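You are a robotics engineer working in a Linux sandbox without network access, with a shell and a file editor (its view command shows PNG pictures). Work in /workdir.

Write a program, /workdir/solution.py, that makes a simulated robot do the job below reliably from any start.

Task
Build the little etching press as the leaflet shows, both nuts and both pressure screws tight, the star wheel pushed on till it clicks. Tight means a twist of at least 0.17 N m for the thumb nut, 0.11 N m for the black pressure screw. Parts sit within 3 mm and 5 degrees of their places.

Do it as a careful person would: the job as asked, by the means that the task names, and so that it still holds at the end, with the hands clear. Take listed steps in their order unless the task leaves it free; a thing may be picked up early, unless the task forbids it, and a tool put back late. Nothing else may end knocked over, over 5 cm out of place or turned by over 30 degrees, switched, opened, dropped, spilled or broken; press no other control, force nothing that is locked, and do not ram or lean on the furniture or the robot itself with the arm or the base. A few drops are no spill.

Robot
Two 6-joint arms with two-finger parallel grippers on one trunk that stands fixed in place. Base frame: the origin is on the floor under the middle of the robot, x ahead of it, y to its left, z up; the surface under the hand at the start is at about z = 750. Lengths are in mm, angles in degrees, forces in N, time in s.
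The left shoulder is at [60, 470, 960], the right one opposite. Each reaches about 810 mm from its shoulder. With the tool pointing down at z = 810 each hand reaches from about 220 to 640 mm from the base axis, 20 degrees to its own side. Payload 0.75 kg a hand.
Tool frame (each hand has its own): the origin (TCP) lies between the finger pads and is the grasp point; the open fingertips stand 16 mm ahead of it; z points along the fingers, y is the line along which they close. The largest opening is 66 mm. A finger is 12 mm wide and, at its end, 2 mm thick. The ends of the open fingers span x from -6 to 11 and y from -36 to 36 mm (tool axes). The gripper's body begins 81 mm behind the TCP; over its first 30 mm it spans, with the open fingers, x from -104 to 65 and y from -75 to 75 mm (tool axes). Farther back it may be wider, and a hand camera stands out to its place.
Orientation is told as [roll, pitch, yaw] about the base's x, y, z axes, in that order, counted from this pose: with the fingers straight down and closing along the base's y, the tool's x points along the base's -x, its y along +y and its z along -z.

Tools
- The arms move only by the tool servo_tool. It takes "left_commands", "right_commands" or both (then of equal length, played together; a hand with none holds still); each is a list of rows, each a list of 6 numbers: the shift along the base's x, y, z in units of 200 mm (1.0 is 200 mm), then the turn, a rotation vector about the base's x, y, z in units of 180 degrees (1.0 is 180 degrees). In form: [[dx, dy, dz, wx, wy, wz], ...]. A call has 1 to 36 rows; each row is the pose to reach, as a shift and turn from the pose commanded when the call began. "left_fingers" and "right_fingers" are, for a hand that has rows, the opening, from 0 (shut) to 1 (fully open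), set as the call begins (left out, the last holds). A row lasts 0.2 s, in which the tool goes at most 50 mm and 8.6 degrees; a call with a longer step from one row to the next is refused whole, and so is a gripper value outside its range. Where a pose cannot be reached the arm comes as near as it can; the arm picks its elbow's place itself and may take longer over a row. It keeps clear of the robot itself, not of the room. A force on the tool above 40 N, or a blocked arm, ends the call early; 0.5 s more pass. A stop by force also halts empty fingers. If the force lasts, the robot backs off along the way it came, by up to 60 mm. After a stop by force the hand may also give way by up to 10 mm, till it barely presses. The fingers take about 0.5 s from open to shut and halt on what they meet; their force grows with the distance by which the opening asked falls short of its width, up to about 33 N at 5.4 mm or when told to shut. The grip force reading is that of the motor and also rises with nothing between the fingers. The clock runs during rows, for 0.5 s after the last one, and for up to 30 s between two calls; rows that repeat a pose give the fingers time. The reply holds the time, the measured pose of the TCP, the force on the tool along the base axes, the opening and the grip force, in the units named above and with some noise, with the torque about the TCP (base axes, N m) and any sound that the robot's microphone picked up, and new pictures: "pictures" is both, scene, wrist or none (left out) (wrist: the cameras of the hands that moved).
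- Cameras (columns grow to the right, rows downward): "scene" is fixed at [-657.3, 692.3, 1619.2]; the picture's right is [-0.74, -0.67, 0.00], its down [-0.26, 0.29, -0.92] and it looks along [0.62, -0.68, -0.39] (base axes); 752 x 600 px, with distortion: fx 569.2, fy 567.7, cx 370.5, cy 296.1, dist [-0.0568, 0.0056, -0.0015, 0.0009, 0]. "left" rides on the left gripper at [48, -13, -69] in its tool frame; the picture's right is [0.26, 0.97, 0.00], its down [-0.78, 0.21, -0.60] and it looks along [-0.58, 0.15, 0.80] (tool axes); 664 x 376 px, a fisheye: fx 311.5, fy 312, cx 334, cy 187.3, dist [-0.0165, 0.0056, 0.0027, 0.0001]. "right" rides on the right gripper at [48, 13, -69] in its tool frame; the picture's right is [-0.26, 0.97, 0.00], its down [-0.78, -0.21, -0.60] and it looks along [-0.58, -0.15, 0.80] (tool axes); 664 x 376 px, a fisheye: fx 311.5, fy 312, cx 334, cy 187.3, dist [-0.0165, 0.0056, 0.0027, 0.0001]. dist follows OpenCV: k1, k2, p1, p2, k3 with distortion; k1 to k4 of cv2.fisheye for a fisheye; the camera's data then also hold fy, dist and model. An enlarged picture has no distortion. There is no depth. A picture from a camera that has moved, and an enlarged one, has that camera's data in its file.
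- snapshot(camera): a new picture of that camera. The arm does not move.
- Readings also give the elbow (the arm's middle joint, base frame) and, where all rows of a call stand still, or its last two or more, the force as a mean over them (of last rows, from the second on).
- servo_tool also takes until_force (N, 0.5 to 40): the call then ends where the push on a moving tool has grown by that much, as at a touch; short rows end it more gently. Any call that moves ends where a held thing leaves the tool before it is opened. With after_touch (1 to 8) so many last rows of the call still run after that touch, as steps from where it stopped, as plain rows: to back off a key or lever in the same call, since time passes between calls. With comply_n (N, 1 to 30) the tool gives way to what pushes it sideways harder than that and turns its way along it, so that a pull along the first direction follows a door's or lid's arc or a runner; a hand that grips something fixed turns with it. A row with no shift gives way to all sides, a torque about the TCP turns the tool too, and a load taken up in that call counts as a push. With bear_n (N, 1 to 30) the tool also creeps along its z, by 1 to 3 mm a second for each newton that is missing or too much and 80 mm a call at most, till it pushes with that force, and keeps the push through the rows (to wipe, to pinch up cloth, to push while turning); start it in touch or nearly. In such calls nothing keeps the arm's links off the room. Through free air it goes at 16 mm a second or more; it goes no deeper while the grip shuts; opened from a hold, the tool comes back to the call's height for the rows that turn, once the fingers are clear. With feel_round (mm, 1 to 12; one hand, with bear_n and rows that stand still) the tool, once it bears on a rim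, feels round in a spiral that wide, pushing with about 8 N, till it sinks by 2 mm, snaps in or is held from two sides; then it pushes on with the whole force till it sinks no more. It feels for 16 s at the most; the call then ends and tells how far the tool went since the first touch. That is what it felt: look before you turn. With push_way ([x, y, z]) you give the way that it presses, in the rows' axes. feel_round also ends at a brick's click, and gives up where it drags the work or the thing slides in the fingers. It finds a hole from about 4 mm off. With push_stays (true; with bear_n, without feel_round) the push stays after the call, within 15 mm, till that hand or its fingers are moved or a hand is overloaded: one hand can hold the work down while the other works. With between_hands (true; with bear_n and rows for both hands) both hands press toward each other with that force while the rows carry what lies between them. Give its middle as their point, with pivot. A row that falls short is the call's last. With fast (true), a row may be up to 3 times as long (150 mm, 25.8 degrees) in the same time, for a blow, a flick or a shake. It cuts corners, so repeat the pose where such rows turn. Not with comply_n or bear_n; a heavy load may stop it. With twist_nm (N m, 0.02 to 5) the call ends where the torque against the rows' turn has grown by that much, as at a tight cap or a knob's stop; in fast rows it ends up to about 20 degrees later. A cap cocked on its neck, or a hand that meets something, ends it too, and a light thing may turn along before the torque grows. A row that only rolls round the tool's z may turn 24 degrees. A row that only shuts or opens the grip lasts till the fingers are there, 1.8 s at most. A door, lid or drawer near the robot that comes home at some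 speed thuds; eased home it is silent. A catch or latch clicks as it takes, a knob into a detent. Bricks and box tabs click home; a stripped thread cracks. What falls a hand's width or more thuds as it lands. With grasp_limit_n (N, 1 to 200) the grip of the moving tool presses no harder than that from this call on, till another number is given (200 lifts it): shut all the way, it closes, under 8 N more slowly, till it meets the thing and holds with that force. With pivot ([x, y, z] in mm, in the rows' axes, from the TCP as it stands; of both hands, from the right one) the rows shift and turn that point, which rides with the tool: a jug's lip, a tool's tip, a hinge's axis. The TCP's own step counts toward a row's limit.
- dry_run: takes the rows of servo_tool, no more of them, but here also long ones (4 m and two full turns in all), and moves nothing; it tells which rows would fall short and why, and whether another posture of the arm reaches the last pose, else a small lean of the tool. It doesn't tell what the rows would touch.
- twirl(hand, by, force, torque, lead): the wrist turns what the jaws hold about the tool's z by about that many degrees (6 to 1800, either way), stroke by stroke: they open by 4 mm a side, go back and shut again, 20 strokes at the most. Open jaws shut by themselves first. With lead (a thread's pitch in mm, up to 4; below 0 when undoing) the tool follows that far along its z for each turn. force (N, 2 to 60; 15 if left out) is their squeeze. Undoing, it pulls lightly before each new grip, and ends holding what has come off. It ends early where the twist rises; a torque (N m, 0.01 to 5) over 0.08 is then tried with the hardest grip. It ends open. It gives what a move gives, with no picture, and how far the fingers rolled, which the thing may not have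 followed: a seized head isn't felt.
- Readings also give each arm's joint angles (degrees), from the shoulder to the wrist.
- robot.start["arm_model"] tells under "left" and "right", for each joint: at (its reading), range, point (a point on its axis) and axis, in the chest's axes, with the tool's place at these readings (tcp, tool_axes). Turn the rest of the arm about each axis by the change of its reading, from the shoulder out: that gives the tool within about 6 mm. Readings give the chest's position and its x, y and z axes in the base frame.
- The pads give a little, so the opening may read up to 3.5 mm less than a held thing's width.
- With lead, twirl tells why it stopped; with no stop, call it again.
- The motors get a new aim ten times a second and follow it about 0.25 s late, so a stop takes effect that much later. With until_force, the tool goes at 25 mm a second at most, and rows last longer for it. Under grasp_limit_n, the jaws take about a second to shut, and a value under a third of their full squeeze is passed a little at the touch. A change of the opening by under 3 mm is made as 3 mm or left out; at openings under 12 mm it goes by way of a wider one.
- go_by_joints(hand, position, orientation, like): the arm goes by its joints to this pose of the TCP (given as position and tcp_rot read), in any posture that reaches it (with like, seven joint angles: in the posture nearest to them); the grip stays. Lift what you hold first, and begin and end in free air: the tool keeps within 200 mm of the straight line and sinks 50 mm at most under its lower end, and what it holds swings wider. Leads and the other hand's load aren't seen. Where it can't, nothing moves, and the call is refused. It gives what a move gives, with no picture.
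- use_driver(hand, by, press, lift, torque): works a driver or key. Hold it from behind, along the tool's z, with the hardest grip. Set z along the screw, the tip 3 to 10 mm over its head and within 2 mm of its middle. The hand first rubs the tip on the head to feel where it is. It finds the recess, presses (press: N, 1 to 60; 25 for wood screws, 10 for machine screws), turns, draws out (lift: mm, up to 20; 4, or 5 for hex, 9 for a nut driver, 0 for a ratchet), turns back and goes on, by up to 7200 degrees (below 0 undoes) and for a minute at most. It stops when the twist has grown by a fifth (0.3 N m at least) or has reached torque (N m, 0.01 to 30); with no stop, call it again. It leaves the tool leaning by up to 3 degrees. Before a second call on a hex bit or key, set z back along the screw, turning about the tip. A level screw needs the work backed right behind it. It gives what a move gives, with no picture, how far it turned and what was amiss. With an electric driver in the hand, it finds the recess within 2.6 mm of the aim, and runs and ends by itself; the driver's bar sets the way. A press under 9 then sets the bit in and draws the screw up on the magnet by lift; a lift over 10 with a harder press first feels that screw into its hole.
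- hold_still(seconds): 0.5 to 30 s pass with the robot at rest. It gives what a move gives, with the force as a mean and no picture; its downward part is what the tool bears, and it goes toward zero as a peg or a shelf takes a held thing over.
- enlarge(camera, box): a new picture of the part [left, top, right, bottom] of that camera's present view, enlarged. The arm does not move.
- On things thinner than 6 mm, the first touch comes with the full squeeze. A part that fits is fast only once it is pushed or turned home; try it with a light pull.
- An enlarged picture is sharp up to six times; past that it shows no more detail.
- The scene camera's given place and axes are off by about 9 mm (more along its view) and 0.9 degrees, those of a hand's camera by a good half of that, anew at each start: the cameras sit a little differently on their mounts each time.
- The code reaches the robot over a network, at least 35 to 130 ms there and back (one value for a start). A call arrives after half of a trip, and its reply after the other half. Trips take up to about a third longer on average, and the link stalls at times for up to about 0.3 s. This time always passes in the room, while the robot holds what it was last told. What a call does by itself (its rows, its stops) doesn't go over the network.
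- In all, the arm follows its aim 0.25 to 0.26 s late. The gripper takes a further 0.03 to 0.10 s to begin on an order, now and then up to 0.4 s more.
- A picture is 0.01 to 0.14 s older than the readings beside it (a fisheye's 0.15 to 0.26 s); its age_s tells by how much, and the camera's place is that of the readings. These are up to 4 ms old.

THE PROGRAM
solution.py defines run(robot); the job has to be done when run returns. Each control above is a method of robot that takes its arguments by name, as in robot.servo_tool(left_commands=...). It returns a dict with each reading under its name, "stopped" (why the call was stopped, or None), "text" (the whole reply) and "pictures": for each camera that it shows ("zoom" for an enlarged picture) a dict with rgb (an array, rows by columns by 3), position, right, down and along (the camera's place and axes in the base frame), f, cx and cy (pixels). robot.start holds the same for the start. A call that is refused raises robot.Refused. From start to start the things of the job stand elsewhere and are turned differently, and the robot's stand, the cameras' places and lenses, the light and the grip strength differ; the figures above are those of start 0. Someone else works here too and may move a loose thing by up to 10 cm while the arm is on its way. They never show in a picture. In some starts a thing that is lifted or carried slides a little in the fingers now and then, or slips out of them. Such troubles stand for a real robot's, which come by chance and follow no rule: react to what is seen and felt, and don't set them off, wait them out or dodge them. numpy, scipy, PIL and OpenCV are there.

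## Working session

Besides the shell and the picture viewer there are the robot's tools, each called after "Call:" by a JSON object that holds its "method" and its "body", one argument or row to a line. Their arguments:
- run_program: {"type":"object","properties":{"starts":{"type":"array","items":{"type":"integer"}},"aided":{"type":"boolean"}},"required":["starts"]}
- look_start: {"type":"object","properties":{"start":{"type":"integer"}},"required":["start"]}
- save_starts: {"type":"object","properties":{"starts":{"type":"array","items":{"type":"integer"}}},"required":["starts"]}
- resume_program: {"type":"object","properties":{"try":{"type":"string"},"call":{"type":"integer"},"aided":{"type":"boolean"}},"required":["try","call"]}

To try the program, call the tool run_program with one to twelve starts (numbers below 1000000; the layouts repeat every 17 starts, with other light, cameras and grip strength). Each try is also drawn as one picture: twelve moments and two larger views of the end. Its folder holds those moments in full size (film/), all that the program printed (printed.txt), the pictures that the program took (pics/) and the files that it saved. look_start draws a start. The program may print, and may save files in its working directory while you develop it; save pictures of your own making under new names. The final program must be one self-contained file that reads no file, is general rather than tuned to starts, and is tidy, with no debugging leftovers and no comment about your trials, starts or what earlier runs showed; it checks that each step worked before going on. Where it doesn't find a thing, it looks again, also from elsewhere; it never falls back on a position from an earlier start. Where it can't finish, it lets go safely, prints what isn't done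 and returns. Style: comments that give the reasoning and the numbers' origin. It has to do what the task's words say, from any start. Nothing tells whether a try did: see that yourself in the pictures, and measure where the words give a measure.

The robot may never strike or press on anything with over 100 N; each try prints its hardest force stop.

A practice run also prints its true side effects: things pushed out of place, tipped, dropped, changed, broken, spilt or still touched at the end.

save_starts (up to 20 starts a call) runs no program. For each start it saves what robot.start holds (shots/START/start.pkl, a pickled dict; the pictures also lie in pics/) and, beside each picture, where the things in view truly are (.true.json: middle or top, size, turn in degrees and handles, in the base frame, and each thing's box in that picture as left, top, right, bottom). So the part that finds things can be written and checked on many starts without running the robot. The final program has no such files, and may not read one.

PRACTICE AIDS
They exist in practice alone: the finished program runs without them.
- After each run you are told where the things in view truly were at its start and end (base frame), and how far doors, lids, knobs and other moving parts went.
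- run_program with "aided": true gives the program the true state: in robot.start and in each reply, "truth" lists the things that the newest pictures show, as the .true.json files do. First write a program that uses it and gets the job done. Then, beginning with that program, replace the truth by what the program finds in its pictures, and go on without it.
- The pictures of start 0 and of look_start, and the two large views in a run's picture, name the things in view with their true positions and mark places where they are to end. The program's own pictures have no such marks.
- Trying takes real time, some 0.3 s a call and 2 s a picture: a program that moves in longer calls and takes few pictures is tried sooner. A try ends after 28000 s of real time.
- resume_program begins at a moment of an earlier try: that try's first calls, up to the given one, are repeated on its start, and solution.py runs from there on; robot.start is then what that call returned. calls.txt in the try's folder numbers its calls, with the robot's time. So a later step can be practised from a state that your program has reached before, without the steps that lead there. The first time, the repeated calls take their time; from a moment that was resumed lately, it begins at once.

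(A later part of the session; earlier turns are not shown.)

```bash
cd /workdir; cat src/90_job.py; cat runs/063_start226/printed.txt
```

```text
# ---------------------------------------------------------------------------------------------
# The job, in the leaflet's order. Heights follow from the models: the slots' floor is at 12 and
# their mouth at 105, the V of a block holds a bearing 16 over its foot, and so on upward.
# ---------------------------------------------------------------------------------------------
def seat(x, y, z, entry, R=SAME, slide=0, cost=0, **details):
    """Where the hand cannot follow a part to the bottom of its slot, the part may slide the last
    `slide` mm by itself; the less the better. In the slot's very mouth it may also be a little askew,
    which lends the arm a centimetre of reach."""
    home = pose((x, y, z)) @ R
    choices = [(h, 0, 0) for h in np.linspace(slide, 0, int(slide / 2) + 1)]
    if slide > max(entry - 10, 10):
        choices += grid(np.arange(slide, slide - 7, -2), [-3, 0, 3], [-1.2, 0, 1.2])
    h, roll, yaw = np.array(choices, float).T
    poses = pose(np.outer(h, Z) + (x, y, z)) @ turn(X, roll) @ turn(Z, yaw) @ R
    return Places(poses, entry - h, cost + h / 8 + abs(roll) / 4 + abs(yaw), home=home, **details)


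BED_HEIGHT = 42.4


def built_in(bench, kind):
    return next(p for p in bench.parts if p.kind is kind and p.seated)


def gauge(bench, part):
    """How far the bed or felt is off the frame's middle: x, y and yaw. One of its ends has to show, and
    the frame is sighted from the same place, so that the arm's own errors drop out. A fit to under 200
    edge points may have caught on the wrong edge; of such sights the median of three is taken."""
    arm, tried, sights = min(bench.arms, key=lambda arm: length(arm.tool()[:3, 3] - part.middle())), [], []
    for _ in range(7):
        if length(arm.camera()[:3, 3] - part.middle()) < 300 and bench.track_frame(arm, insist=True):
            before = part.T
            if locate(bench, arm, part, 2) and end_score(part.kind.shape, part.fit) > .5:
                x, y, *_, yaw = as_step(inv(bench.frame) @ part.T)
                sights += [(x, y, (yaw + 90) % 180 - 90)] * (5 if part.fit.count > 200 else 1)
                note('  sight', part.kind.name, *sights[-1], part.fit.count)  # DEV
            if len(sights) > 2:
                x, y, yaw = off = np.median(sights, 0)
                part.T = bench.frame @ pose((x, y, part.level)) @ turn(Z, yaw)
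                note('  gauge', part.kind.name, *off)  # DEV
                return off
            part.T = before
        tried.append(arm.camera()[:3, 3])
        view(bench, arm, part, tried)
    raise Trouble(f'the {part.kind.name} cannot be made out')


def shift(bench, part, by):
    """Takes the bed or felt near one end, where the posts leave room for the fingers, and moves it by x, y
    and yaw. The bed rolls; the felt is lifted a little, as it would drag the bed along."""
    kind, width = part.kind, part.kind.widths[0]
    goal = bench.frame @ pose((*by[:2], 2.5 * (kind is FELT))) @ inv(bench.frame) @ part.T @ turn(Z, by[2])
    ends = (43, 48) if kind is FELT else (60, 70, 80)
    grips = pinches(grid([0], np.outer(ends, [-1, 1]).ravel(), [4.5]), X, FROM_ABOVE, 1.5)
    if kind is FELT:        # the fingers' lowest corner stays 2 mm over the bed, which is wider
        grips = pose(np.outer(2 - at(grips, TIP_SKIN)[..., 2].min(1), Z)) @ grips
    site, places = bench.site(part), Places([part.T, goal], entry=0)
    costs = np.array([rate(bench, arm, site, SAME[None], places, grips, np.full(len(grips), width))[0].sum(0)
                      for arm in bench.arms]) + at(grips, FINGERTIP)[:, 2]      # the deeper the grip, the surer
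    if not np.isfinite(costs.min()):
        raise Trouble(f'no hand has room to shift the {kind.name}')
    i, j = np.unravel_index(costs.argmin(), costs.shape)
    arm, before = bench.arms[i], part.T
    bench.trying = arm, part.T @ grips[j]
    grasp(bench, arm, part, grips[j], width)
    try:
        if kind is FELT:
            bring(arm, arm.tool() @ part.grip, 4, Z, .3)
        for _ in range(2 * (length((goal - part.T)[:3, 3]) > 8)):
            here = arm.tool() @ part.grip
            bring(arm, here @ step(.7 * as_step(inv(here) @ goal)), 0, Z, .3)
        settle(arm, goal)
    finally:
        part.T = levelled(arm.tool() @ part.grip, part.level)
        for felt in [p for p in bench.of(FELT) if p.seated and kind is BED]:
            felt.T = part.T @ inv(before) @ felt.T
        let_go(arm, width)
    bench.trying = None


def centre(bench, kinds, mm, degrees, under=None):
    """The bed rolls freely and has 4 mm of room to each side, and nothing guides the felt. This looks
    whether they are that near to the middle of the frame, or of the part under them; if not, it shifts
    the first kind, on which the second rides. Gives how far off they are at last, in mm and degrees."""
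    parts, worst = [built_in(bench, kind) for kind in kinds], (np.inf, np.inf)
    for tries in range(6):
        try:
            middle = gauge(bench, built_in(bench, under)) if under else 0
            offs = np.array([gauge(bench, part) for part in parts]) - middle
            worst, mean = (length(offs[:, :2]).max(), abs(offs[:, 2]).max()), offs.mean(0)
            if np.less(worst, (mm + .1 * tries, degrees)).all() or length(mean) < .9 or tries == 5:
                break
            shift(bench, parts[0], -mean)
        except Trouble:
            recover(bench)
    note('  centred', [k.name for k in kinds], tries, *worst)  # DEV
    return worst


def lay_bed(bench):
    """There is no room for fingers at the middle of a centred bed, so it is put down off centre, though
    as little as may be: past a guide roller it tips. If it cannot be centred, it is sought and laid anew."""
    seats = [seat(0, y, BED_HEIGHT, 84, cost=abs(y) / 24, within=(9, 4)) for y in (-58, -46, 46, 58)]
    for _ in range(4):
        bed = install(bench, BED, seats)
        bed.level = BED_HEIGHT
        if centre(bench, [BED], 1.3, 1.5)[0] < 5:
            return
        bed.seated = False
        bench.lose(bed)
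        bench.tumbled.add(BED)
        bench.loose(BED)[0].entry = 84      # one end is still between the posts
    raise Trouble('the bed cannot be rolled to the middle')


def lay_felt(bench):
    """Laying the felt may nudge the bed, so the felt is put right on the bed, and then both in the frame."""
    install(bench, FELT, [seat(0, 0, BED_HEIGHT + 9.5, 75, slide=4, within=(9, 8))]).level = BED_HEIGHT + 8
    centre(bench, [FELT], 1.3, 2, under=BED)
    if centre(bench, [BED, FELT], 1.5, 2.5)[0] > 5:
        raise Trouble('the felt cannot be brought to the middle')


def fit_star(bench):
    shaft = seat(-49.3, 0, 70.2, 20, turn(Y, -90), way=-X, push=20)
    star = install(bench, STAR, [shaft], finish=push_on, rescue=turn_over)
    for bolder in (1, 2, 3, 1, 2):
        if not star.clicked:
            recover(bench)
            with suppress(Trouble):
                push_again(bench, star, shaft.on(bench.frame), bolder)
    if not star.clicked:
        raise Trouble('the star wheel is on its shaft, but has not been heard to click')


def realign(bench, mm):
    """Turning nuts and screws shakes the frame and the star wheel drives the bed, so bed and felt may
    creep, together or apart. Gives how far off they are at last, from each other or in the frame."""
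    return np.maximum(centre(bench, [FELT], 2.4, 3.5, under=BED), centre(bench, [BED, FELT], mm, 3))


def check_bed(bench):
    """The task allows 3 mm, and a sight may be off by one."""
    if not np.less(realign(bench, 1.6), (3, 5)).all():
        raise Trouble('the bed or the felt is off the middle')


def secure_screw(bench):
    """A screw that lies with its head on the very edge of the board rolls off at the least jolt, and the
    table ends 35 mm farther on. So it is moved to a safe place before anything else is touched."""
    def head(screw):
        return at(screw.T, 42 * Z)

    def teeters(screw):
        return head(screw)[2] > BOARD_TOP + 9 and near_edge(head(screw), 13)

    for screw in sorted(filter(teeters, bench.of(SCREW)), key=lambda screw: head(screw)[0])[:1]:
        with suppress(Trouble):     # its own step looks for it again
            install(bench, SCREW, [], bushes(bench), part=screw, tries=4)


# Of each pair the far one comes first, as the near one would be in the hand's way. A roller would run
# off the board, so the first guide may change hands in the second one's notches. Nuts and screws are
# given with the height at which they come to bear, and the twist that the task asks for.
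STEPS = [('securing the screws', secure_screw),
         ('far short block', install, SHORT, [seat(CHEEK, 0, 12, 93, slide=89)]),
         ('near short block', install, SHORT, [seat(-CHEEK, 0, 12, 93, slide=89)]),
         ('lower roller', install, LOWER, [seat(0, 0, 28, 87, ON_SIDE, 40)]),
         ('right guide roller', install, GUIDE, [seat(0, -NOTCH, 35, 13, ON_SIDE, 2)],
          [pose((0, NOTCH, 35)) @ ON_SIDE]),
         ('left guide roller', install, GUIDE, [seat(0, NOTCH, 35, 13, ON_SIDE, 2)]),
         ('bed', lay_bed),
         ('felt', lay_felt),
         ('long-shafted roller', install, UPPER, [seat(0, 0, 70.4, 44.6, ON_SIDE, 10)]),
         ('far tall block', install, TALL, [seat(CHEEK, 0, 74.7, 30.6, slide=22)]),
         ('near tall block', install, TALL, [seat(-CHEEK, 0, 74.7, 30.6, slide=22)]),
         ('crosshead', install, CROSSHEAD, [seat(0, 0, 105, 21, slide=2)]),
         ('far thumb nut', fasten, NUT, seat(CHEEK, -STUD, 119.5, 6.5), 113, .17),
         ('near thumb nut', fasten, NUT, seat(-CHEEK, STUD, 119.5, 6.5), 113, .17),
         ('look at bed and felt', realign, 2),
         ('far pressure screw', fasten, SCREW, seat(CHEEK, 0, 108, 5, within=(6, 12)), 101.8, .11),
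         ('near pressure screw', fasten, SCREW, seat(-CHEEK, 0, 108, 5, within=(6, 12)), 101.8, .11),
         ('star wheel', fit_star),
         ('last look at bed and felt', check_bed)]


def clear_off(bench):
    """Leaves the hands empty and away from the press."""
    for arm in bench.arms:
        for _ in range(3):
            try:
                if arm.held:
                    install(bench, arm.held.kind, [], part=arm.held, tries=3)
                park(arm, bench.site())
                break
            except Trouble:
                recover(bench)
        if arm.held:
            print(f'The {arm.name} hand keeps the {arm.held.kind.name}, as it finds no safe place for it.')


def run(robot):
    bench, steps = Bench(robot), list(STEPS)
    import sys; sys.path.insert(0, '/workdir/dev'); import devaid; bench = Bench(devaid.Proxy(robot))  # DEV
    try:
        bench.get_bearings()
        bench.survey()
        note('SAVED', 0, devaid.save(bench, 's0'), [(p.kind.name, p.middle().astype(int).tolist(), round(float(p.fit.score), 2)) for p in bench.parts])  # DEV
        while steps:
            _, action, *details = steps[0]
            action(bench, *details)
            steps.pop(0)
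            note('SAVED', _, len(STEPS) - len(steps), devaid.save(bench, 's%d' % (len(STEPS) - len(steps))), 't', bench.arms[0].reply['t'], bench.arms[1].reply['t'], 'MB', devaid.memory())  # DEV
        print('The press is built.')
    except (Trouble, Hopeless) as trouble:
        print(f'Stopped, as {trouble}. Not done:', ', '.join(step[0] for step in steps))
    clear_off(bench)
Stopped, as the bed is not in place. Not done: bed, felt, long-shafted roller, far tall block, near tall block, crosshead, far thumb nut, near thumb nut, look at bed and felt, far pressure screw, near pressure screw, star wheel, last look at bed and felt
```

```bash
cd /workdir; cat src/80_handling.py; ls runs/063_start226; cat dev/devaid.py dev/n1.py dev/x_bed.py
```

```text
# ---------------------------------------------------------------------------------------------
# Taking and putting.
# ---------------------------------------------------------------------------------------------
def misfit(kind, T, goal):
    """How far the part at T is from the goal, in mm and degrees, whichever way round it lies."""
    turned = length(as_step(inv(goal @ kind.alike) @ T)[:, 3:]).min()
    if kind.round:
        turned = angle((goal @ kind.alike)[:, :3, 2], T[:3, 2]).min()
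    return length(at(T, kind.shape.middle) - at(goal, kind.shape.middle)), turned


def locate(bench, arm, part, doubt):
    """Looks at a lying part from where the hand is, and corrects its pose. False if it is not there."""
    kind = part.kind
    picture = arm.look(kind.shape, part.T)
    blockers = bench.blockers(part, picture.camera[:3, 3])
    doubts, starts = doubt * np.array([1, 1, 1, 1, 1, 1.5]), [(part.T, span) for span in (1, doubt, 2 * doubt)]
    if part.level:      # little of it shows, and a fit that is free to rise catches on the wrong edges
        part.T, doubts = levelled(part.T, part.level), [3, 10, .3, .1, .1, 2]
        starts = [(part.T @ pose(shift), 2) for shift in grid([-5, -2.5, 0, 2.5, 5], range(-12, 13, 4), [0])]
    fits = [Fit(kind.shape, T, picture, doubts, span, blockers, part.T) for T, span in starts]
    fits.append(polish(kind.shape, max(fits, key=lambda fit: fit.score), picture, doubts, blockers, part.T))
    if fits[-1].score < (.72 if kind in (SHORT, TALL) else .62) and doubt > 2 and not part.seated:
        again = bench.match(kind, part.middle(), picture, 15)
        fits += [again.fit] if again else []
    fit = max(fits, key=lambda fit: fit.score)
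    if kind is NUT:
        fit = tipped(kind.shape, fit, picture, blockers)
    if kind in (BED, FELT) and not part.level and end_score(kind.shape, fit) < .3:
        fit = lengthwise(kind.shape, fit, picture, blockers)
    fits.append(fit)  # DEV
    note('  locate', kind.name, [round(float(f.score), 2) for f in fits[-5:]], fit.weakest, fit.count, 'moved', as_step(inv(part.T) @ fit.T), 'at', at(fit.T, kind.shape.middle), truth(arm, kind, fit.T))  # DEV
    keep(picture, kind.shape, fit.T, 'locate', blockers, part.T)  # DEV
    if fit.score < kind.sure - .08 or fit.count < 30:
        return False
    part.T, part.fit = fit.T, fit
    return True


def unhidden(bench, part, eye):
    """The share of the part's edges that nothing hides from the eye."""
    P = at(part.T, part.kind.shape.sketch(at(inv(part.T), eye))[0])
    hidden = [shape.hides(at(inv(T), P), at(inv(T), eye)) for shape, T in bench.blockers(part, eye)]
    return 1 - np.any([np.zeros(len(P)), *hidden], 0).mean()


def view(bench, arm, part, tried=()):
    """Takes the hand to where it sees much of the part, away from the places already tried."""
    site = bench.site()
    q = views(bench.use(arm), site, part.middle(), np.array([110, 190]) + part.kind.shape.radius, 25)[:80]
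    costs = [3 * any(length(eye - other) < 70 for other in tried) - 15 * unhidden(bench, part, eye)
             for eye in arm.camera(q)[:, :3, 3]]
    return travel_to_best(arm, site, q, np.array(costs))


def find_again(bench, arm, part):
    """Locates a part from where the hand is, or else from two places that show more of it."""
    tried = []
    while not locate(bench, arm, part, 4 if tried else 2):
        tried.append(arm.camera()[:3, 3])
        if len(tried) > 2 or not view(bench, arm, part, tried):
            return False
    return True


def inspect(bench, arm):
    """Finds how the part sits in the hand. The pads centre it and square it; it may slide or swing between them."""
    part, shape = arm.held, arm.held.kind.shape
    if arm.width < part.width - 6:
        raise Trouble(f'the {part.kind.name} has left the hand')
    picture = arm.look(shape, arm.tool() @ part.grip)
    tool = arm.tool(picture.q)
    part.T = tool @ part.grip
    blockers, doubt, fits = bench.blockers(part, picture.camera[:3, 3]), [3, 1, 3, 2.5, 7, 2.5], []
    for slips in ([(0, 0, 0)], grid([-4, 0, 4], [-4, 0, 4], [-24, -12, 0, 12, 24])):
        for x, z, swing in slips:
            T = tool @ pose((x, 0, z + 10)) @ turn(Y, swing) @ pose(-10 * Z) @ part.grip
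            fits += [Fit(shape, T, picture, doubt, span, blockers, part.T, tool) for span in (.7, 2.5)]
        fit = max(fits, key=lambda fit: fit.score)
        fit = polish(shape, fit, picture, doubt, blockers, fit.T, tool)
        if part.kind is NUT:
            fit = tipped(shape, fit, picture, blockers)
        fits.append(fit)
        if fit.score > part.kind.sure + .08:
            break
    note('  inspect', part.kind.name, len(fits), fit.score, fit.count, 'slid', as_step(inv(tool) @ fit.T @ inv(part.grip)), 'w', arm.width, 'at', at(fit.T, shape.middle), truth(arm, part.kind, fit.T))  # DEV
    keep(picture, shape, fit.T, 'inspect', blockers, part.T)  # DEV
    if fit.score < .4:
        raise Trouble(f'the {part.kind.name} cannot be made out in the hand')
    part.T, part.grip = fit.T, inv(tool) @ fit.T


def let_go(arm, width):
    """Opens a little and draws the hand back along its own axis, as far as the arm reaches."""
    arm.set_fingers(min(width + SPARE, OPEN))
    if arm.held:
        arm.held.grip = None
    arm.held, arm.load, arm.bias = None, 0., arm.bias * .5
    line = arm.tool() @ pose(-np.outer(np.arange(5, BACK + 1, 5), Z))
    q = arm.joints(line)
    line = line[np.cumprod(reachable(q, 4) & (abs(np.diff([arm.q, *q], axis=0)).max(1) < 30)) > 0]
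    if len(line):
        arm.trace(line, rest=4, learn=0)


def shut_at(arm, T, width):
    """Brings the fingertips to within 2 mm of their place, if a few tries do, and shuts them on a thing."""
    for tries in range(8):
        arm.glide(T, 4, learn=.4 if tries < 2 else .2)
        miss = length(at(arm.tool(), FINGERTIP) - at(T, FINGERTIP))
        note('  at', as_step(inv(T) @ arm.tool()))  # DEV
        if miss < 2 + .3 * tries:
            break
    if miss > 4.5:
        let_go(arm, arm.opening - SPARE)
        raise Trouble('the fingers do not get to their place')
    arm.set_fingers(0)
    arm.opening = width
    note('  shut', arm.width, width, arm.reply[arm.name + '_grasp_force'], as_step(inv(T) @ arm.tool()))  # DEV
    if not -5 < arm.width - width < 2.5:        # the pads give by up to 3.5 mm
        let_go(arm, max(width, arm.width))
        raise Trouble('the fingers have not shut squarely on the part')


def grasp(bench, arm, part, grip, width):
    """Comes to the part along the tool's axis, looking twice on the way, and shuts the fingers on it."""
    kind, site, planned = part.kind, bench.site(), part.T
    bench.use(arm).set_fingers(min(width + SPARE, OPEN), grasp_limit_n=kind.squeeze)

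    def short_of(back):
        return part.T @ grip @ pose(-back * Z)

    for back in (2 * BACK, BACK):
        line = arm.joints(np.array([short_of(b) for b in (BACK, back)]))
        if reachable(line).all() and np.ptp(line, axis=0).max() < 70 and site.clears(arm, line, False).all() \
                and travel(arm, site, line[-1], [arm.joints(short_of(0))]):
            break
    else:
        raise Trouble(f'there is no way to the {kind.name}')
    for back, doubt in ((20, 4), (7, 1.5)):
        if not locate(bench, arm, part, doubt):
            if not find_again(bench, arm, part):
                bench.lose(part)
            raise Trouble(f'the {kind.name} is not where it was')
        if length(as_step(inv(planned @ grip) @ part.T @ grip)) > 14:
            raise Trouble(f'the {kind.name} lies otherwise than was planned for')
        arm.glide(short_of(back), 8, rest=4)
        note('  near', back, as_step(inv(short_of(back)) @ arm.tool()))  # DEV
    shut_at(arm, short_of(0), width)
    if part.untouched and kind.raised:
        bench.fixtures.append((kind.stand, part.T))
    slid = as_step(inv(arm.tool()) @ part.T @ grip) * [1, 0, 1, 0, 1, 0]      # the pads take out the rest
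    part.grip, part.width, part.untouched, arm.held = step(slid) @ inv(grip), width, False, part


def take(bench, arm, part, grip, width):
    grasp(bench, arm, part, grip, width)
    arm.load, part.seated, part.level = part.kind.weight, False, None
    for rise in (min(part.entry + 14, 30), part.entry - 16):     # the first is too short to lift the frame with it
        if rise > 0:
            lifted = pose(rise * Z) @ arm.tool()
            arm.glide(lifted, rest=4)
            note('  lifted', rise, (lifted - arm.tool())[:3, 3])  # DEV
            if (lifted - arm.tool())[2, 3] > 17:
                arm.load = 0.
                arm.glide(arm.tool(), learn=0)
                let_go(arm, width)
                raise Trouble(f'the {part.kind.name} is stuck')
    inspect(bench, arm)


def line_up(bench, arm, plan):
    """Brings the held part before its place. Gives the places, the part's goal and its entry there."""
    part = arm.held
    for _ in range(4):
        places, i, tool = plan.putting(arm)
        bench.trying = arm, tool
        goal = tool @ part.grip
        if not travel(arm, plan.site, arm.joints(pose(places.out[i]) @ tool)):
            raise Trouble(f'there is no way to bring the {part.kind.name}')
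        inspect(bench, arm)
        if places.home is not None:
            before = bench.frame
            if not bench.track_frame(arm):
                continue
            places, goal = places.on(bench.frame @ inv(before)), bench.frame @ inv(before) @ goal
        if length(as_step(inv(tool) @ goal @ inv(part.grip))) < 4:
            return places, goal, length(places.out[i]) - 14
    raise Trouble(f'the {part.kind.name} keeps sliding in the fingers')


def gap(arm, goal, way):
    """How far the held part still has to go along the way."""
    middle = arm.held.kind.shape.middle
    return (at(arm.tool() @ arm.held.grip, middle) - at(goal, middle)) @ way


def feel_round(arm, goal, out, way):
    """With the part resting on a rim, aims it `out` mm from its goal and winds it round that line, by
    up to 2.5 mm and 1.2 degrees. The soft joints make the push a few newtons."""
    phase = np.linspace(0, 1, 32)
    size, u = np.minimum(1, np.minimum(1.5 * phase, 8 * (1 - phase))), unit(np.cross(way, Y))
    shifts = 2.5 * size[:, None] * at(turn(way, 1080 * phase), u)
    places = pose(goal[:3, 3] + out * way + shifts) @ turn(way, 1.2 * size * np.sin(47 * phase)) @ pose(R=goal[:3, :3])
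    arm.trace(places @ inv(arm.held.grip), learn=0)


def bring(arm, goal, out, way, learn=0., **options):
    """Moves the held part to `out` mm from its goal."""
    arm.glide(pose(out * way) @ goal @ inv(arm.held.grip), 5, learn=learn, **options)
    note('    in', out, at(arm.tool() @ arm.held.grip, arm.held.kind.shape.middle) - at(goal, arm.held.kind.shape.middle) - out * way, as_step(arm.tool() @ arm.held.grip @ inv(goal))[3:], np.array(arm.reply[arm.name + '_wrist_force']))  # DEV


def astray(arm, goal, way):
    """By how many mm and degrees the held part is off the line to its goal."""
    T, middle = arm.tool() @ arm.held.grip, arm.held.kind.shape.middle
    return length(np.cross(at(T, middle) - at(goal, middle), way)), length(as_step(inv(goal) @ T)[3:])


def come_near(arm, goal, entry, way):
    """The joints' play leaves each move a little off, so the part nears the mouth in short moves that
    take out what the last one missed."""
    for n, out in enumerate((9, 6, 3.5, 3.5, 3.5, 3.5, 3.5)):
        bring(arm, goal, entry + out, way, .5 if n < 3 else .3)
        if n > 1 and np.less(astray(arm, goal, way), (1.3 + .15 * n, 1.2)).all():
            return
    if not np.less(astray(arm, goal, way), (3, 2)).all():
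        raise Trouble(f'the {arm.held.kind.name} cannot be lined up')


def settle(arm, goal):
    """For a part that nothing guides: each move misses by a millimetre or two, so it moves till one does not."""
    for within in np.linspace(.7, 1.4, 14):
        miss = as_step(inv(goal) @ arm.tool() @ arm.held.grip)
        if length(miss[:2]) < within and abs(miss[5]) < within + .2:
            break
        bring(arm, goal, 0, Z, .25)


def insert(arm, goal, entry, way, leeway):
    """Moves the held part along the way, to within leeway of its goal."""
    come_near(arm, goal, entry, way)
    for out in [*np.arange(entry - 7, 4, -22), .3]:
        bring(arm, goal, out, way, .3 * (1 < out < entry - 20))
        for lead in (1, 3):
            if gap(arm, goal, way) > out + min(leeway, 2.5):
                bring(arm, goal, out - lead, way)
        for _ in range(2):
            if gap(arm, goal, way) > out + leeway:
                feel_round(arm, goal, gap(arm, goal, way) - 6, way)
                note('    felt round', gap(arm, goal, way))  # DEV
                bring(arm, goal, out - 1, way)
        if gap(arm, goal, way) > out + leeway:
            raise Trouble(f'the {arm.held.kind.name} does not go in')


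def sits(bench, part, home, within):
    """Whether the part is within so many mm and degrees of its home in the frame. Nothing can sit lower
    than its seat, so up to 2 mm of that count as the picture's error."""
    goal = bench.frame @ home
    low = np.clip((at(goal, part.kind.shape.middle) - part.middle())[2], 0, 2)
    note('  seated', *misfit(part.kind, pose(low * Z) @ part.T, goal))  # DEV
    return np.less(misfit(part.kind, pose(low * Z) @ part.T, goal), within).all()


def put(bench, arm, places, goal, entry):
    """Puts the held part down there. True if that is its seat and it is seen to sit there."""
    part = arm.held
    leeway = 7 if places.home is None else min(4, entry - 2)
    try:
        insert(arm, goal, entry, places.way, leeway)
        inspect(bench, arm)
        if gap(arm, goal, places.way) > leeway + 1.5:
            raise Trouble(f'the {part.kind.name} has slid in the fingers instead of going in')
        if part.kind is FELT:
            settle(arm, goal)
    except Trouble:
        bring(arm, goal, entry + 14, places.way, rest=4)
        raise
    let_go(arm, part.width)
    part.T, part.entry = goal, entry
    if places.home is not None:
        alike, home = places.home @ part.kind.alike, inv(bench.frame) @ places.home
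        part.T, part.seated = alike[length(as_step(inv(alike) @ goal)[:, 3:]).argmin()], True
        part.entry += goal[2, 3] - part.T[2, 3]
        bench.track_frame(arm)
    if not find_again(bench, arm, part):
        part.seated = False
        bench.lose(part)
        raise Trouble(f'the {part.kind.name} is not where it was put')
    if part.seated and not sits(bench, part, home, places.within):     # a second look, from elsewhere
        part.seated = view(bench, arm, part, [arm.camera()[:3, 3]]) and bench.track_frame(arm) \
            and locate(bench, arm, part, 2) and sits(bench, part, home, places.within)
    return part.seated


def recover(bench):
    """After trouble: notes what has left a hand."""
    for arm in [arm for arm in bench.arms if arm.held]:
        with suppress(Trouble):
            arm.call('hold_still', seconds=.5)
            if arm.width < arm.held.width - 6:
                arm.held.T = arm.tool() @ arm.held.grip
                bench.lose(arm.held)
                bench.tumbled.add(arm.held.kind)
                arm.held, arm.load = None, 0.
                arm.set_fingers(20)
    if bench.trying:
        bench.failures.append(bench.trying)
    bench.trying = None


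def install(bench, kind, seats, shelves=(), finish=put, part=None, tries=20, rescue=Bench.lose):
    """Gets a part of that kind into one of the seats, by as many moves and tries as it takes. Once it
    has begun with a part it keeps to that one, which may be in the seat's way. Without seats, the given
    part is only put aside. Where no grip serves, `rescue` is called; by default it is looked for anew."""
    for _ in range(tries):
        if not seats and part not in bench.parts:
            break
        try:
            arm = next((arm for arm in bench.arms if arm.held), None)
            keep_to = part in bench.parts and not (seats and part.untouched)
            parts = [arm.held] if arm else [part] if keep_to else bench.loose(kind)
            plans = [Plan(bench, part, seats, shelves) for part in parts]
            plan, part = plans[0], parts[0]
            if not arm:
                (cost, arm, grip, width), plan = min(((p.taking(), p) for p in plans), key=lambda pair: pair[0][0])
                part = plan.part
                if not np.isfinite(cost):
                    bench.cramped.add(kind)
                    rescue(bench, part)
                    raise Trouble(f'no grip gets the {kind.name} to its seat')
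                bench.trying = arm, part.T @ grip
                note('take', arm.name, kind.name, 'lean', angle((part.T @ grip)[:3, 2], -Z), 't', arm.reply['t'])  # DEV
                take(bench, arm, part, grip, width)
            places, goal, entry = line_up(bench, arm, plan)
            if (put if places.home is None else finish)(bench, arm, places, goal, entry) or not seats:
                return part
        except Trouble:
            recover(bench)
    raise Trouble(f'the {kind.name} is not in place')
calls.txt
film
film.png
pics
printed.txt
solution.py
import os,pickle,numpy as np,cv2
from truth import FR
N=[0];LAST={}
def start(): return int(os.getcwd().split('start')[-1].split('_')[0])
class Proxy:
    def __init__(s,r): s.r=r;s.start=r.start;s.Refused=r.Refused;s.n=0
    def __getattr__(s,k):
        f=getattr(s.r,k)
        def g(**a):
            s.n+=1;o=f(**a)
            if o.get('pictures'): LAST['truth']=o.get('truth')
            return o
        return g
def truth(arm,kind,T):
    t=LAST.get('truth')
    if not t: return ''
    if isinstance(t,dict): t=t.get('things',t)
    m=T[:3,:3]@kind.shape.middle+T[:3,3];o=np.array([*FR[start()%17],765])
    c=[(np.linalg.norm(np.array(x['centre'])-o-m),i) for i,x in enumerate(t) if kind.name in x['name'] and 'centre' in x]
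    if not c: return 'TRUE none'
    x=t[min(c)[1]];return 'TRUE %s yaw %s tilt %s'%((np.array(x['centre'])-o).astype(int),x.get('yaw'),x.get('tilt'))
def shname(G,s):
    return next((k.name for k in G['KINDS'] if k.shape is s),None) or next((n for n in ('FRAME','CAPPED','SLAB') if G[n] is s),None)
def keep(G,p,shape,T,tag,blockers=(),T0=None):
    d={k:v for k,v in vars(p).items() if k not in('rgb','kept','fingers')}
    pickle.dump((N[0]+1,tag,shname(G,shape),T0,T,[(shname(G,s),t) for s,t in blockers],d,cv2.imencode('.jpg',p.rgb,[1,97])[1],None if p.fingers is None else cv2.imencode('.png',p.fingers.astype('uint8'))[1]),open('fits.pkl','ab'))
    k=460/p.rgb.shape[0];I=cv2.resize(p.rgb,None,fx=k,fy=k,interpolation=cv2.INTER_AREA)
    for u in G['seen_edges'](shape,T,p,blockers)[1]: cv2.circle(I,tuple(np.round(((u+.5)*k-.5)*8).astype(int)),5,(0,255,255),-1,cv2.LINE_AA,3)
    N[0]+=1;cv2.imwrite('k%03d_%s.jpg'%(N[0],tag),I[:,:,::-1]);G['note']('     pic',N[0])
def save(b,name):
    G_KINDS=lambda: b.missing.__func__.__globals__['KINDS']
    r=b.arms[0].robot
    st=dict(n=r.n,frame=b.frame,arms=[{k:v for k,v in vars(a).items() if k not in('robot','reply','lens','held')} for a in b.arms],
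        parts=[(p.kind.name,{k:v for k,v in vars(p).items() if k not in('kind','fit')},p.fit.score) for p in b.parts],
        fixtures=b.fixtures[2:] and [(next((k.name for k in G_KINDS() if k.stand is s),'PLATFORM'),T) for s,T in b.fixtures[2:]],start={k:v for k,v in r.start.items()},held=[b.parts.index(a.held) if a.held else None for a in b.arms])
    pickle.dump(st,open(name+'.pkl','wb'));return r.n
def load(G,robot,f):
    st=pickle.load(open(f,'rb'));r=Proxy(robot);now=r.start;r.start=st['start'];b=G['Bench'](r);r.n=st['n'];b.frame=st.get('frame',b.frame)
    class F: count=300
    for n,v,s in st['parts']:
        p=G['Part']([k for k in G['KINDS'] if k.name==n][0],None,F());p.fit.score=s;vars(p).update(v);b.parts.append(p)
    for a,v,h in zip(b.arms,st['arms'],st['held']):
        vars(a).update(v);a.reply=now;a.held=None if h is None else b.parts[h]
    b.fixtures+=[(next((k.stand for k in G['KINDS'] if k.name==s[0]),G['PLATFORM']),s[1]) for s in st.get('stands',[])+st.get('fixtures',[]) if isinstance(s,tuple)]
    return b
def memory():
    import resource
    return resource.getrusage(resource.RUSAGE_SELF).ru_maxrss//1024
import pickle,sys,numpy as np
sys.path.insert(0,'/workdir/dev')
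import lib,devaid
from lib import *
np.set_printoptions(precision=1,suppress=True,linewidth=200)
class R:
    Refused=Exception
def load(f):
    r=R();r.start=pickle.load(open(f,'rb'))['start']
    return devaid.load(vars(lib),r,f)
if __name__=='__main__':
    b=load('/workdir/runs/042_start0/s0.pkl');arm=b.arms[1]
    part=[p for p in b.parts if p.kind is SHORT][1]
    arm.q=np.array([ 67.79,60.69,64.35,-60.9,30.1,81.19]);goal=np.array([ 23.53,67.11,30.09,41.89,69.13,-80.29])
    part.T=pose((-165.43,173.44,21.2))@turn(Z,30-90)@pose(-SHORT.shape.middle);part.grip=inv(arm.tool())@part.T;arm.held=part;arm.opening=18.8
    site=b.site(part)
    print([ (c,w[-1]) for c,w in ways_up(arm,site,arm.q)]);print([ (c,w[-1]) for c,w in ways_up(arm,site,goal)])
    q=arm.q
    line = np.vstack([q, arm.joints(pose(np.outer(np.arange(10, 131, 10), Z)) @ arm.tool(q))]);print(line)
    print(site.leeway(arm,line,False,-np.inf),site.leeway(arm,line,True,-np.inf))
    u=ways_up(arm,site,arm.q);d=ways_up(arm,site,goal)
    for i,a in u[-3:]:
        for j,c in d[-3:]:
            print(i,j,site.leeway(arm,between(a[-1],c[-1],1.2),True,-np.inf).min())
def run(robot):
    import sys;sys.path.insert(0,'/workdir/dev');import devaid
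    which,y=('157',-88) if robot.start['t']>540 else ('131',80)
    b=devaid.load(globals(),robot,'/workdir/runs/055_start%s/s6.pkl'%which)
    def st(tag):
        r=robot.snapshot(camera='scene');T=r.get('truth') or []
        T=T.get('things',T) if isinstance(T,dict) else T
        note('WATCH',tag,[(x['name'][:14],x['centre'],x.get('tilt')) for x in T if any(k in x['name'] for k in ('bed','felt','guide','lower'))])
    G=globals();real=G['install'];n=[0]
    def ins(bench,kind,seats,*a,**k):
        n[0]+=1
        if n[0]==1:
            def bad(bench,arm,places,goal,entry):
                part=arm.held;goal=pose((0,y-at(inv(bench.frame),goal[:3,3])[1],0))@goal
                travel(arm,bench.site(part),arm.joints(pose((entry+14)*Z)@goal@inv(part.grip)))
                insert(arm,goal,entry,Z,4);let_go(arm,58)
                part.T,part.entry,part.seated=pose((0,np.sign(y)*58-y,0))@goal,entry,True
                return True
            p=real(bench,kind,[s for s in seats if s.home[1,3]*y>0],finish=bad)
        else: p=real(bench,kind,seats,*a,**k)
        st('installed');return p
    G['install']=ins
    lay_bed(b);st('bed');lay_felt(b);st('felt');clear_off(b)
```

```bash
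cd /workdir; cat src/60_search.py; wc -l runs/063_start226/calls.txt; head -c 1500 runs/063_start226/calls.txt
```

```text
# ---------------------------------------------------------------------------------------------
# Finding the loose parts and keeping track of them.
# ---------------------------------------------------------------------------------------------
class Part:
    def __init__(self, kind, T, fit=None):
        self.kind, self.T, self.fit = kind, T, fit
        self.grip = self.width = None       # while it is held: its pose in the tool's axes, its width there
        self.untouched, self.seated, self.clicked = True, False, False
        self.entry = 12.                    # how far it has to be lifted to be free
        self.level = None                   # the height of the bed or felt, once it is seen to lie in the press

    def middle(self):
        return at(self.T, self.kind.shape.middle)

    def covers(self, P, grow=3):
        return self.kind.shape.holds(at(inv(self.T), np.atleast_2d(P)), grow)

    def meets(self, other):
        inner = at(other.T, .8 * other.kind.shape.corners + .2 * other.kind.shape.middle)
        return self.covers(inner, 0).mean() > .1 or self.covers(other.middle(), 0)[0]


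def convincing(kind, fit, picture):
    """Whether the fit is the part. Glare can hide its colour, so a very clear outline does without."""
    uv = picture.pixels(at(fit.T, kind.tinted))
    uv = uv[picture.shows(uv)]
    tinted = len(uv) and picture.sample(picture.colour(kind.colour), uv).mean() > .5
    return fit.score > (kind.sure if tinted else max(kind.sure, .72)) and fit.weakest > .28


def in_view(shape, T, picture, blockers=()):
    """The share of the shape's edges that the picture shows."""
    P = at(T, shape.sketch(at(inv(T), picture.camera[:3, 3]))[0])
    seen = picture.shows(picture.pixels(P))
    for other, place in blockers:
        seen &= ~other.hides(at(inv(place), P), at(inv(place), picture.camera[:3, 3]))
    return seen.mean()


def on_table(P):
    """Where a part could lie: the table ends 35 mm before the board, and the leaflet stands behind it."""
    x, y = P[..., 0], abs(P[..., 1])
    return (x > BOARD[0] - 35) & (x < np.where(y > 215, 320, 143)) & (y < REACH - 40)


def guesses(kind, spot, picture, within, tumbled=False):
    """The likeliest poses of such a part near the spot, with their scores, best first. One that has
    tumbled may be propped up on anything."""
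    flat = kind.lying(7.5 if kind.shape.radius > 40 and not tumbled else 15)
    around = np.array(grid([-1, 1], [-1, 1], [0]))
    levels = ground(spot + around * min(kind.shape.radius + 4, 45))
    poses = [pose(z * Z) @ flat for z in {*levels, *(levels + kind.raised * (levels == BOARD_TOP))}]
    if np.ptp(levels) and not kind.raised:      # it may lean on the board's edge, one end on the table
        slopes = np.c_[[2.5, 4.5, 6.5]] / kind.shape.radius * 1.4
        leaning = turn(np.cross(levels @ around, Z), np.degrees(np.arctan(slopes)))
        poses += list(pose((TABLE_TOP + 5) * Z) @ leaning @ flat)
    for heading in range(0, 360, 45) if tumbled else ():
        tilted = np.vstack(turn(at(turn(Z, heading), X), np.c_[[13, 27]]) @ flat)
        lift = ground(spot) - at(tilted, kind.shape.corners)[..., 2].min(1)
        poses.append(pose(np.outer(lift, Z) - at(tilted, kind.shape.middle) * [1, 1, 0]) @ tilted)
    return slide(kind.shape, pose(spot * [1, 1, 0]) @ np.vstack(poses), picture, within)


def fit_lying(kind, T, picture, span, blockers=(), thorough=False, tumbled=False):
    """Fits a part that lies on something. Near the board's edge it may be well tilted."""
    at_edge = np.ptp(ground(at(T, kind.shape.corners * 1.2))) > 0 and not kind.raised
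    rise, tilt = (6, 10) if tumbled else (3, 8) if at_edge else (1, 4) if kind is SCREW else (1, 1)
    doubt = [10, 10, rise, tilt, tilt, 10]
    fit = Fit(kind.shape, T, picture, doubt, span, blockers)
    return polish(kind.shape, fit, picture, doubt, blockers, T) if thorough and fit.score > .4 else fit


def big_roller(fit, picture, blockers):
    """Which big roller a fit of the lower one shows. The two differ only in 21 mm of shaft, so that is
    looked for at each end: it scores over 0.45 where it is, else about 0.05. None if an end is hidden."""
    ends = [Fit(UPPER.shape, fit.T @ R, picture, [.5] * 6, 1, blockers) for R in (SAME, UPSIDE_DOWN)]
    longer = max(ends, key=lambda end: end.beyond(-Z, 49, 30))
    if longer.beyond(-Z, 49, 30) > .3:
        return Part(UPPER, longer.T, longer)
    return Part(LOWER, fit.T, fit) if all((end.points[:, 2] < -49).sum() > 30 for end in ends) else None


def seeds(picture, kinds, tumbled):
    """Spots worth a closer look, each with the kinds that could lie there."""
    eye, found = picture.camera[:3, 3], []
    for colour in {kind.colour for kind in kinds} - {'pale'} | ({'black'} if STAR in kinds else set()):
        mask = cv2.morphologyEx(picture.colour(colour).astype(np.uint8), cv2.MORPH_CLOSE, np.ones((3, 3)))
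        _, _, stats, centres = cv2.connectedComponentsWithStats(cv2.morphologyEx(mask, cv2.MORPH_OPEN, np.ones((4, 4))))
        spots = picture.on_plane(centres[1:], 5)
        for spot, area in zip(spots, stats[1:, 4] * (length(spots - eye) / picture.f[0]) ** 2):
            rivals = [k for k in KINDS if ('black' if k is STAR else k.colour) == colour      # the star by its hub
                      and 60 < area < 3 * k.shape.radius ** 2 + 300 and (k is not BUSH or ground(spot) == BOARD_TOP)]
            if set(rivals) & set(kinds) and on_table(spot) and length(spot - eye) < 450:
                if any(k in tumbled or guesses(k, spot, picture, 16 + k.shape.radius / 4)[0][0] > .3 for k in rivals):
                    found.append((spot, rivals))
    # Steel and felt have no colour to go by, so their outlines are tried all over the picture.
    pale = [k for k in KINDS if k.colour == 'pale']
    cells = np.array(grid(range(-220, 320, 60), range(-660, 680, 60), [10.]))
    cells = cells[picture.shows(picture.pixels(cells), 20) & (length(cells - eye) < 430) & on_table(cells)]
    for kind in [k for k in pale if k in kinds]:
        hits = [slide(kind.shape, pose(cell * [1, 1, 0]) @ kind.lying(7.5), picture, 36) for cell in cells]
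        for _, poses in sorted(hits, key=lambda hit: -hit[0][0])[:kind.count + 2]:
            tilt = 10 if kind in tumbled else 1
            fit = Fit(kind.shape, poses[0], picture, [10, 10, 6, tilt, tilt, 10], 7)
            if fit.score > kind.sure - .1 * (kind in tumbled) and on_table(at(fit.T, .8 * kind.shape.corners)).all():
                found.append((at(fit.T, kind.shape.middle), pale))
    return sorted(found, key=lambda seed: length(seed[0] - eye))


class Bench:
    """The two arms, and all that is known to stand before them."""

    def __init__(self, robot):
        self.arms = [Arm(robot, 'left'), Arm(robot, 'right')]
        self.parts, self.frame = [], SAME
        self.fixtures = [(LEAFLET, SAME), (walls(REACH), SAME)]
        self.failures = []      # (arm, tool pose) of tries that went wrong, so that the next try differs
        self.trying, self.lost_at = None, np.zeros(3)
        self.tumbled = set()    # kinds of which one has fallen
        self.cramped = set()    # kinds of which one has had no room for the fingers

    def solids(self, without=None):
        return [(FRAME, self.frame)] + [(p.kind.shape, p.T) for p in self.parts if p is not without and p.grip is None]

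    def site(self, without=None, also=()):
        stands = [(p.kind.stand, p.T) for p in self.parts if p.kind.raised and p.untouched]
        return Site([*self.solids(without), *self.fixtures, *stands, *also])

    def blockers(self, part, eye):
        """The solids that may hide some of the part from the eye."""
        shape = part.kind.shape
        sight = between(part.middle(), eye, 15)
        return [(other, T) for other, T in self.solids(part) + [(SLAB, SAME)] * bool(ground(part.middle()) < BOARD_TOP)
                if length(sight - at(T, other.middle)).min() < other.radius + shape.radius]

    def of(self, kind):
        """The known parts of that kind, the surest first."""
        return sorted((p for p in self.parts if p.kind is kind), key=lambda p: -p.fit.score - p.seated)

    def missing(self):
        return [k for k in KINDS if len(self.of(k)) < k.count]

    def use(self, arm):
        """Takes the other arm out of this one's way."""
        for other in self.arms:
            if other is not arm:
                park(other, self.site())
        return arm

    def get_bearings(self):
        """Until the frame is found, the hands stay over anything that could stand on the table, and
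        hardly farther out than the shoulders."""
        unknown = Site([(Shape([box(-499, 399, -849, 849, 0, 140)], pitch=900), SAME), (walls(520), SAME)])
        left, right = self.arms
        park(left, unknown)
        for arm in (right, left):
            find_frame(arm, unknown)
            calibrate(arm, self.site())
            park(arm, self.site())
        a, b = (at(arm.told_foot, arm.errors[:3]) for arm in self.arms)
        base = pose((a + b) / 2) @ turn(Z, np.degrees(np.arctan2(b[0] - a[0], a[1] - b[1]))) \
            @ pose(-(left.shoulder + right.shoulder)[:3, 3] / 2)
        self.fixtures.append((PLATFORM, base))
        note('base', as_step(base))  # DEV

    def move_frame(self, T):
        T = levelled(T, 0)
        for part in self.parts:
            if part.seated:
                part.T = T @ inv(self.frame) @ part.T
        self.frame = T

    def track_frame(self, arm, insist=False):
        """The frame stands loose, and a few newtons make it creep. This looks where it is now, if it is
        in view; where it is not as expected, from farther off. True if the hand has stayed where it was."""
        shape = CAPPED if any(p.seated and p.kind is CROSSHEAD for p in self.parts) else FRAME
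        for tries in range(4):
            picture = arm.zoom(at(self.frame, FRAME.middle), 180) if tries else arm.snapshot()
            built = [(p.kind.shape, p.T) for p in self.parts if p.seated and p.kind is not CROSSHEAD]
            if arm.held:
                built.append((arm.held.kind.shape, arm.tool(picture.q) @ arm.held.grip))
            starts = [(self.frame, span) for span in (1.5, 5)]
            if tries:
                turned = self.frame @ turn(Z, np.arange(-30, 31, 3))
                starts += [(T, 5) for T in slide(shape, turned, picture, 110)[1][:6]]       # someone may move it 100 mm
            fits = [Fit(shape, T, picture, [span, span, .3, .1, .1, span], span, built) for T, span in starts]
            fit = max(fits, key=lambda fit: fit.score)
            note('  track', [round(float(f.score), 2) for f in fits], fit.count, as_step(fit.T), truth(arm, Kind('frame', 1, FRAME, '', [], [], []), fit.T))  # DEV
            keep(picture, shape, fit.T, 'track', built, self.frame)  # DEV
            if fit.score > .5 and fit.count > 150:
                self.move_frame(fit.T)
                return tries == 0
            if fits[0].count < 250 and not (insist or tries):
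                return True
            site = self.site()
            q = views(arm, site, at(self.frame, FRAME.middle), (280, 380), 40, 1000)
            travel_to_best(arm, site, q, 3 * (effort(q, arm.q) < 1))
        raise Trouble('the press frame cannot be made out')

    def match(self, kind, spot, picture, within):
        """The part of that kind that the picture shows near the spot, if it does."""
        model, tumbled = LOWER if kind is UPPER else kind, kind in self.tumbled
        scores, poses = guesses(model, spot, picture, within, tumbled)
        frame, starts = [(FRAME, self.frame)] if length(spot) < 260 else [], []
        for T in poses[scores > .28]:       # the best few for each side that may be up
            same_side = sum(T[2, :3] @ other[2, :3] > .99 for other in starts)
            if len(starts) < 12 and same_side < (4 if len(starts) < 6 else 2):
                starts.append(T)
        fits = [fit_lying(model, T, picture, 4, frame, False, tumbled) for T in starts]
        fits.sort(key=lambda fit: -fit.evidence)
        for fit in fits[:1] + [fit for fit in fits if fit.T[2, :3] @ fits[0].T[2, :3] < .8][:1]:
            fits.append(fit_lying(model, fit.T, picture, 1, frame, True, tumbled))
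        if kind in (BED, FELT) and fits:
            fits.append(lengthwise(kind.shape, max(fits, key=lambda fit: fit.evidence), picture, frame))
        fits = [fit for fit in fits if convincing(model, fit, picture) and (fit.score > .64 or not tumbled)
                and in_view(model.shape, fit.T, picture, frame) > .8]
        best = max(fits, key=lambda fit: fit.evidence, default=None)
        part = best and (big_roller(best, picture, frame) if model is LOWER else Part(kind, best.T, best))
        return part if part and part.kind is kind else None

    def adopt(self, part, picture):
        """Notes the part, unless something known explains that place in the picture as well."""
        known = [p for p in self.parts if p.grip is None and (p.meets(part) or part.meets(p))]
        if any(p.seated or fit_lying(p.kind, p.T, picture, 3).evidence > .97 * part.fit.evidence for p in known):
            return
        note('  adopt', part.kind.name, part.middle(), part.fit.score, int(part.fit.evidence), [p.kind.name for p in known])  # DEV
        part.untouched = part.kind not in self.tumbled      # what has fallen has no stand under it
        self.parts = [p for p in self.parts if p not in known] + [part]

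    def identify(self, arm, spot, rivals):
        """Has a closer look at the spot and notes the parts that explain it best."""
        picture = arm.zoom(spot, max(k.shape.radius for k in rivals) + 22)
        found = [self.match(kind, spot, picture, 16 + kind.shape.radius / 4) for kind in rivals]
        note('identify', spot, [(k.name[:5], p and (round(float(p.fit.score), 2), int(p.fit.evidence))) for k, p in zip(rivals, found)])  # DEV
        for part in sorted(filter(None, found), key=lambda p: -p.fit.evidence):
            self.adopt(part, picture)

    def scan(self, arm, picture, kinds):
        """Looks through a picture for parts of these kinds that are not yet known."""
        done = []
        for spot, rivals in seeds(picture, kinds, self.tumbled):
            up = unit(picture.camera[:3, 3] - spot)
            sight = between(spot - 15 * up, spot + 45 * up, 3)      # the seed's height is not known
            known = [p for p in self.parts if p.grip is None and p.covers(sight).any()
                     and (p.seated or p.fit.score > .58 and len(self.of(p.kind)) <= p.kind.count)]
            if not (any(p.kind in rivals or p.kind.shape.radius > 40 for p in known)
                    or FRAME.holds(at(inv(self.frame), sight), 2).any()
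                    or any(length(spot - s) < 15 and r == rivals for s, r in done)):
                done.append((spot, rivals))
                self.identify(arm, spot, rivals)

    def look_over(self, arm, spot, kinds):
        """Searches the table round the spot from high enough to pass over anything unknown."""
        site = self.site()
        q = views(self.use(arm), site, spot, (260, 320), 45, 2000)
        q = q[at(arm.tool(q), np.vstack([arm.skin, FINGERTIP]))[..., 2].min(1) > 140]
        if travel_to_best(arm, site, q, angle(arm.camera(q)[:, :3, 2], -Z) / 8):
            self.scan(arm, arm.snapshot(), kinds)

    def nearest_arm(self, spot):
        return min(self.arms, key=lambda arm: length(spot - arm.told_foot[:3, 3]))

    def survey(self):
        """Each hand looks over its side of the table; while something is missing, also between those
        looks and farther out."""
        for k, y in enumerate(range(480, -481, -160)):
            for x in (-180, 50)[::(-1) ** k]:
                self.look_over(self.nearest_arm(np.array([x, y, 0])), np.array([x, y, 0.]), KINDS)
        self.search(lambda: [k for k in self.missing() if k is not BUSH], self.arms[1].tool()[:3, 3])
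        self.parts = [p for k in KINDS for n, p in enumerate(self.of(k)) if n < k.count or p.fit.score > k.sure + .1]

    def search(self, wanted, near):
        """Looks from ever new places, beginning near that point, until no kind is wanted any more."""
        spots = np.array(grid([-200, -70, 60, 200], range(-560, 561, 160), [0.]))
        spots = list(np.vstack([near * [1, 1, 0], spots[on_table(spots)]]))
        while wanted() and spots:
            near = spots.pop(np.argmin(length(np.array(spots) - near)))
            self.look_over(self.nearest_arm(near), near, wanted())

    def lose(self, part):
        if not part.seated and part in self.parts:
            self.parts.remove(part)
            self.lost_at = part.middle()

    def loose(self, kind):
        """The parts of that kind that are yet to be built in, the surest ones if too many were seen.
        It searches for them first if need be."""
        for _ in range(3):
            self.search(lambda: [kind] if kind in self.missing() else [], self.lost_at)
            if kind in self.missing():
                self.tumbled.add(kind)
        parts = [p for p in self.of(kind)[:kind.count] if not p.seated]
        if not parts:
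            raise Hopeless(f'the {kind.name} is nowhere to be seen')
        return parts
604 runs/063_start226/calls.txt
1 1.0 s go_by_joints
2 1.2 s dry_run
3 4.4 s servo_tool
4 5.3 s go_by_joints
5 5.5 s dry_run
6 8.1 s servo_tool
7 8.3 s snapshot
8 8.8 s dry_run
9 14.9 s servo_tool
10 15.0 s enlarge
11 16.3 s dry_run
12 20.7 s servo_tool
13 20.8 s enlarge
14 21.4 s dry_run
15 25.8 s servo_tool
16 26.0 s enlarge
17 26.8 s dry_run
18 32.3 s servo_tool
19 32.4 s enlarge
20 33.0 s dry_run
21 38.6 s servo_tool
22 38.8 s enlarge
23 39.4 s dry_run
24 43.0 s servo_tool
25 43.2 s enlarge
26 43.8 s dry_run
27 48.6 s servo_tool
28 51.1 s servo_tool
29 51.2 s enlarge
30 51.8 s dry_run
31 56.4 s servo_tool
32 58.9 s servo_tool
33 59.0 s enlarge
34 60.2 s go_by_joints
35 60.4 s dry_run
36 66.7 s servo_tool
37 66.8 s dry_run
38 70.9 s servo_tool
39 71.0 s snapshot
40 71.6 s dry_run
41 76.5 s servo_tool
42 78.3 s servo_tool
43 78.5 s enlarge
44 79.0 s dry_run
45 83.1 s servo_tool
46 83.2 s enlarge
47 83.8 s dry_run
48 87.2 s servo_tool
49 87.4 s enlarge
50 88.1 s dry_run
51 92.9 s servo_tool
52 93.0 s enlarge
53 93.7 s dry_run
54 97.9 s servo_tool
55 98.1 s enlarge
56 98.6 s dry_run
57 102.7 s servo_tool
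58 102.8 s enlarge
59 103.5 s dry_run
60 108.4 s servo_tool
61 112.9 s servo_tool
62 113.0 s enlarge
63 113.6 s dry_run
64 119.3 s servo_tool
65 119.4 s enlarge
66 120.0 s dry_run
67 124.5 s servo_tool
68 124.8 s dry_run
69 129.1 s servo_tool
70 129.2 s snapshot
71 131.8 s enlarge
72 132.1 s enlarge
73 133.4 s enlarge
74 135.0 s enlarge
75 135.6 s enlarge
76 137.0 s enlarge
77 137.5 s enlarge
78 138.1 s enl
```

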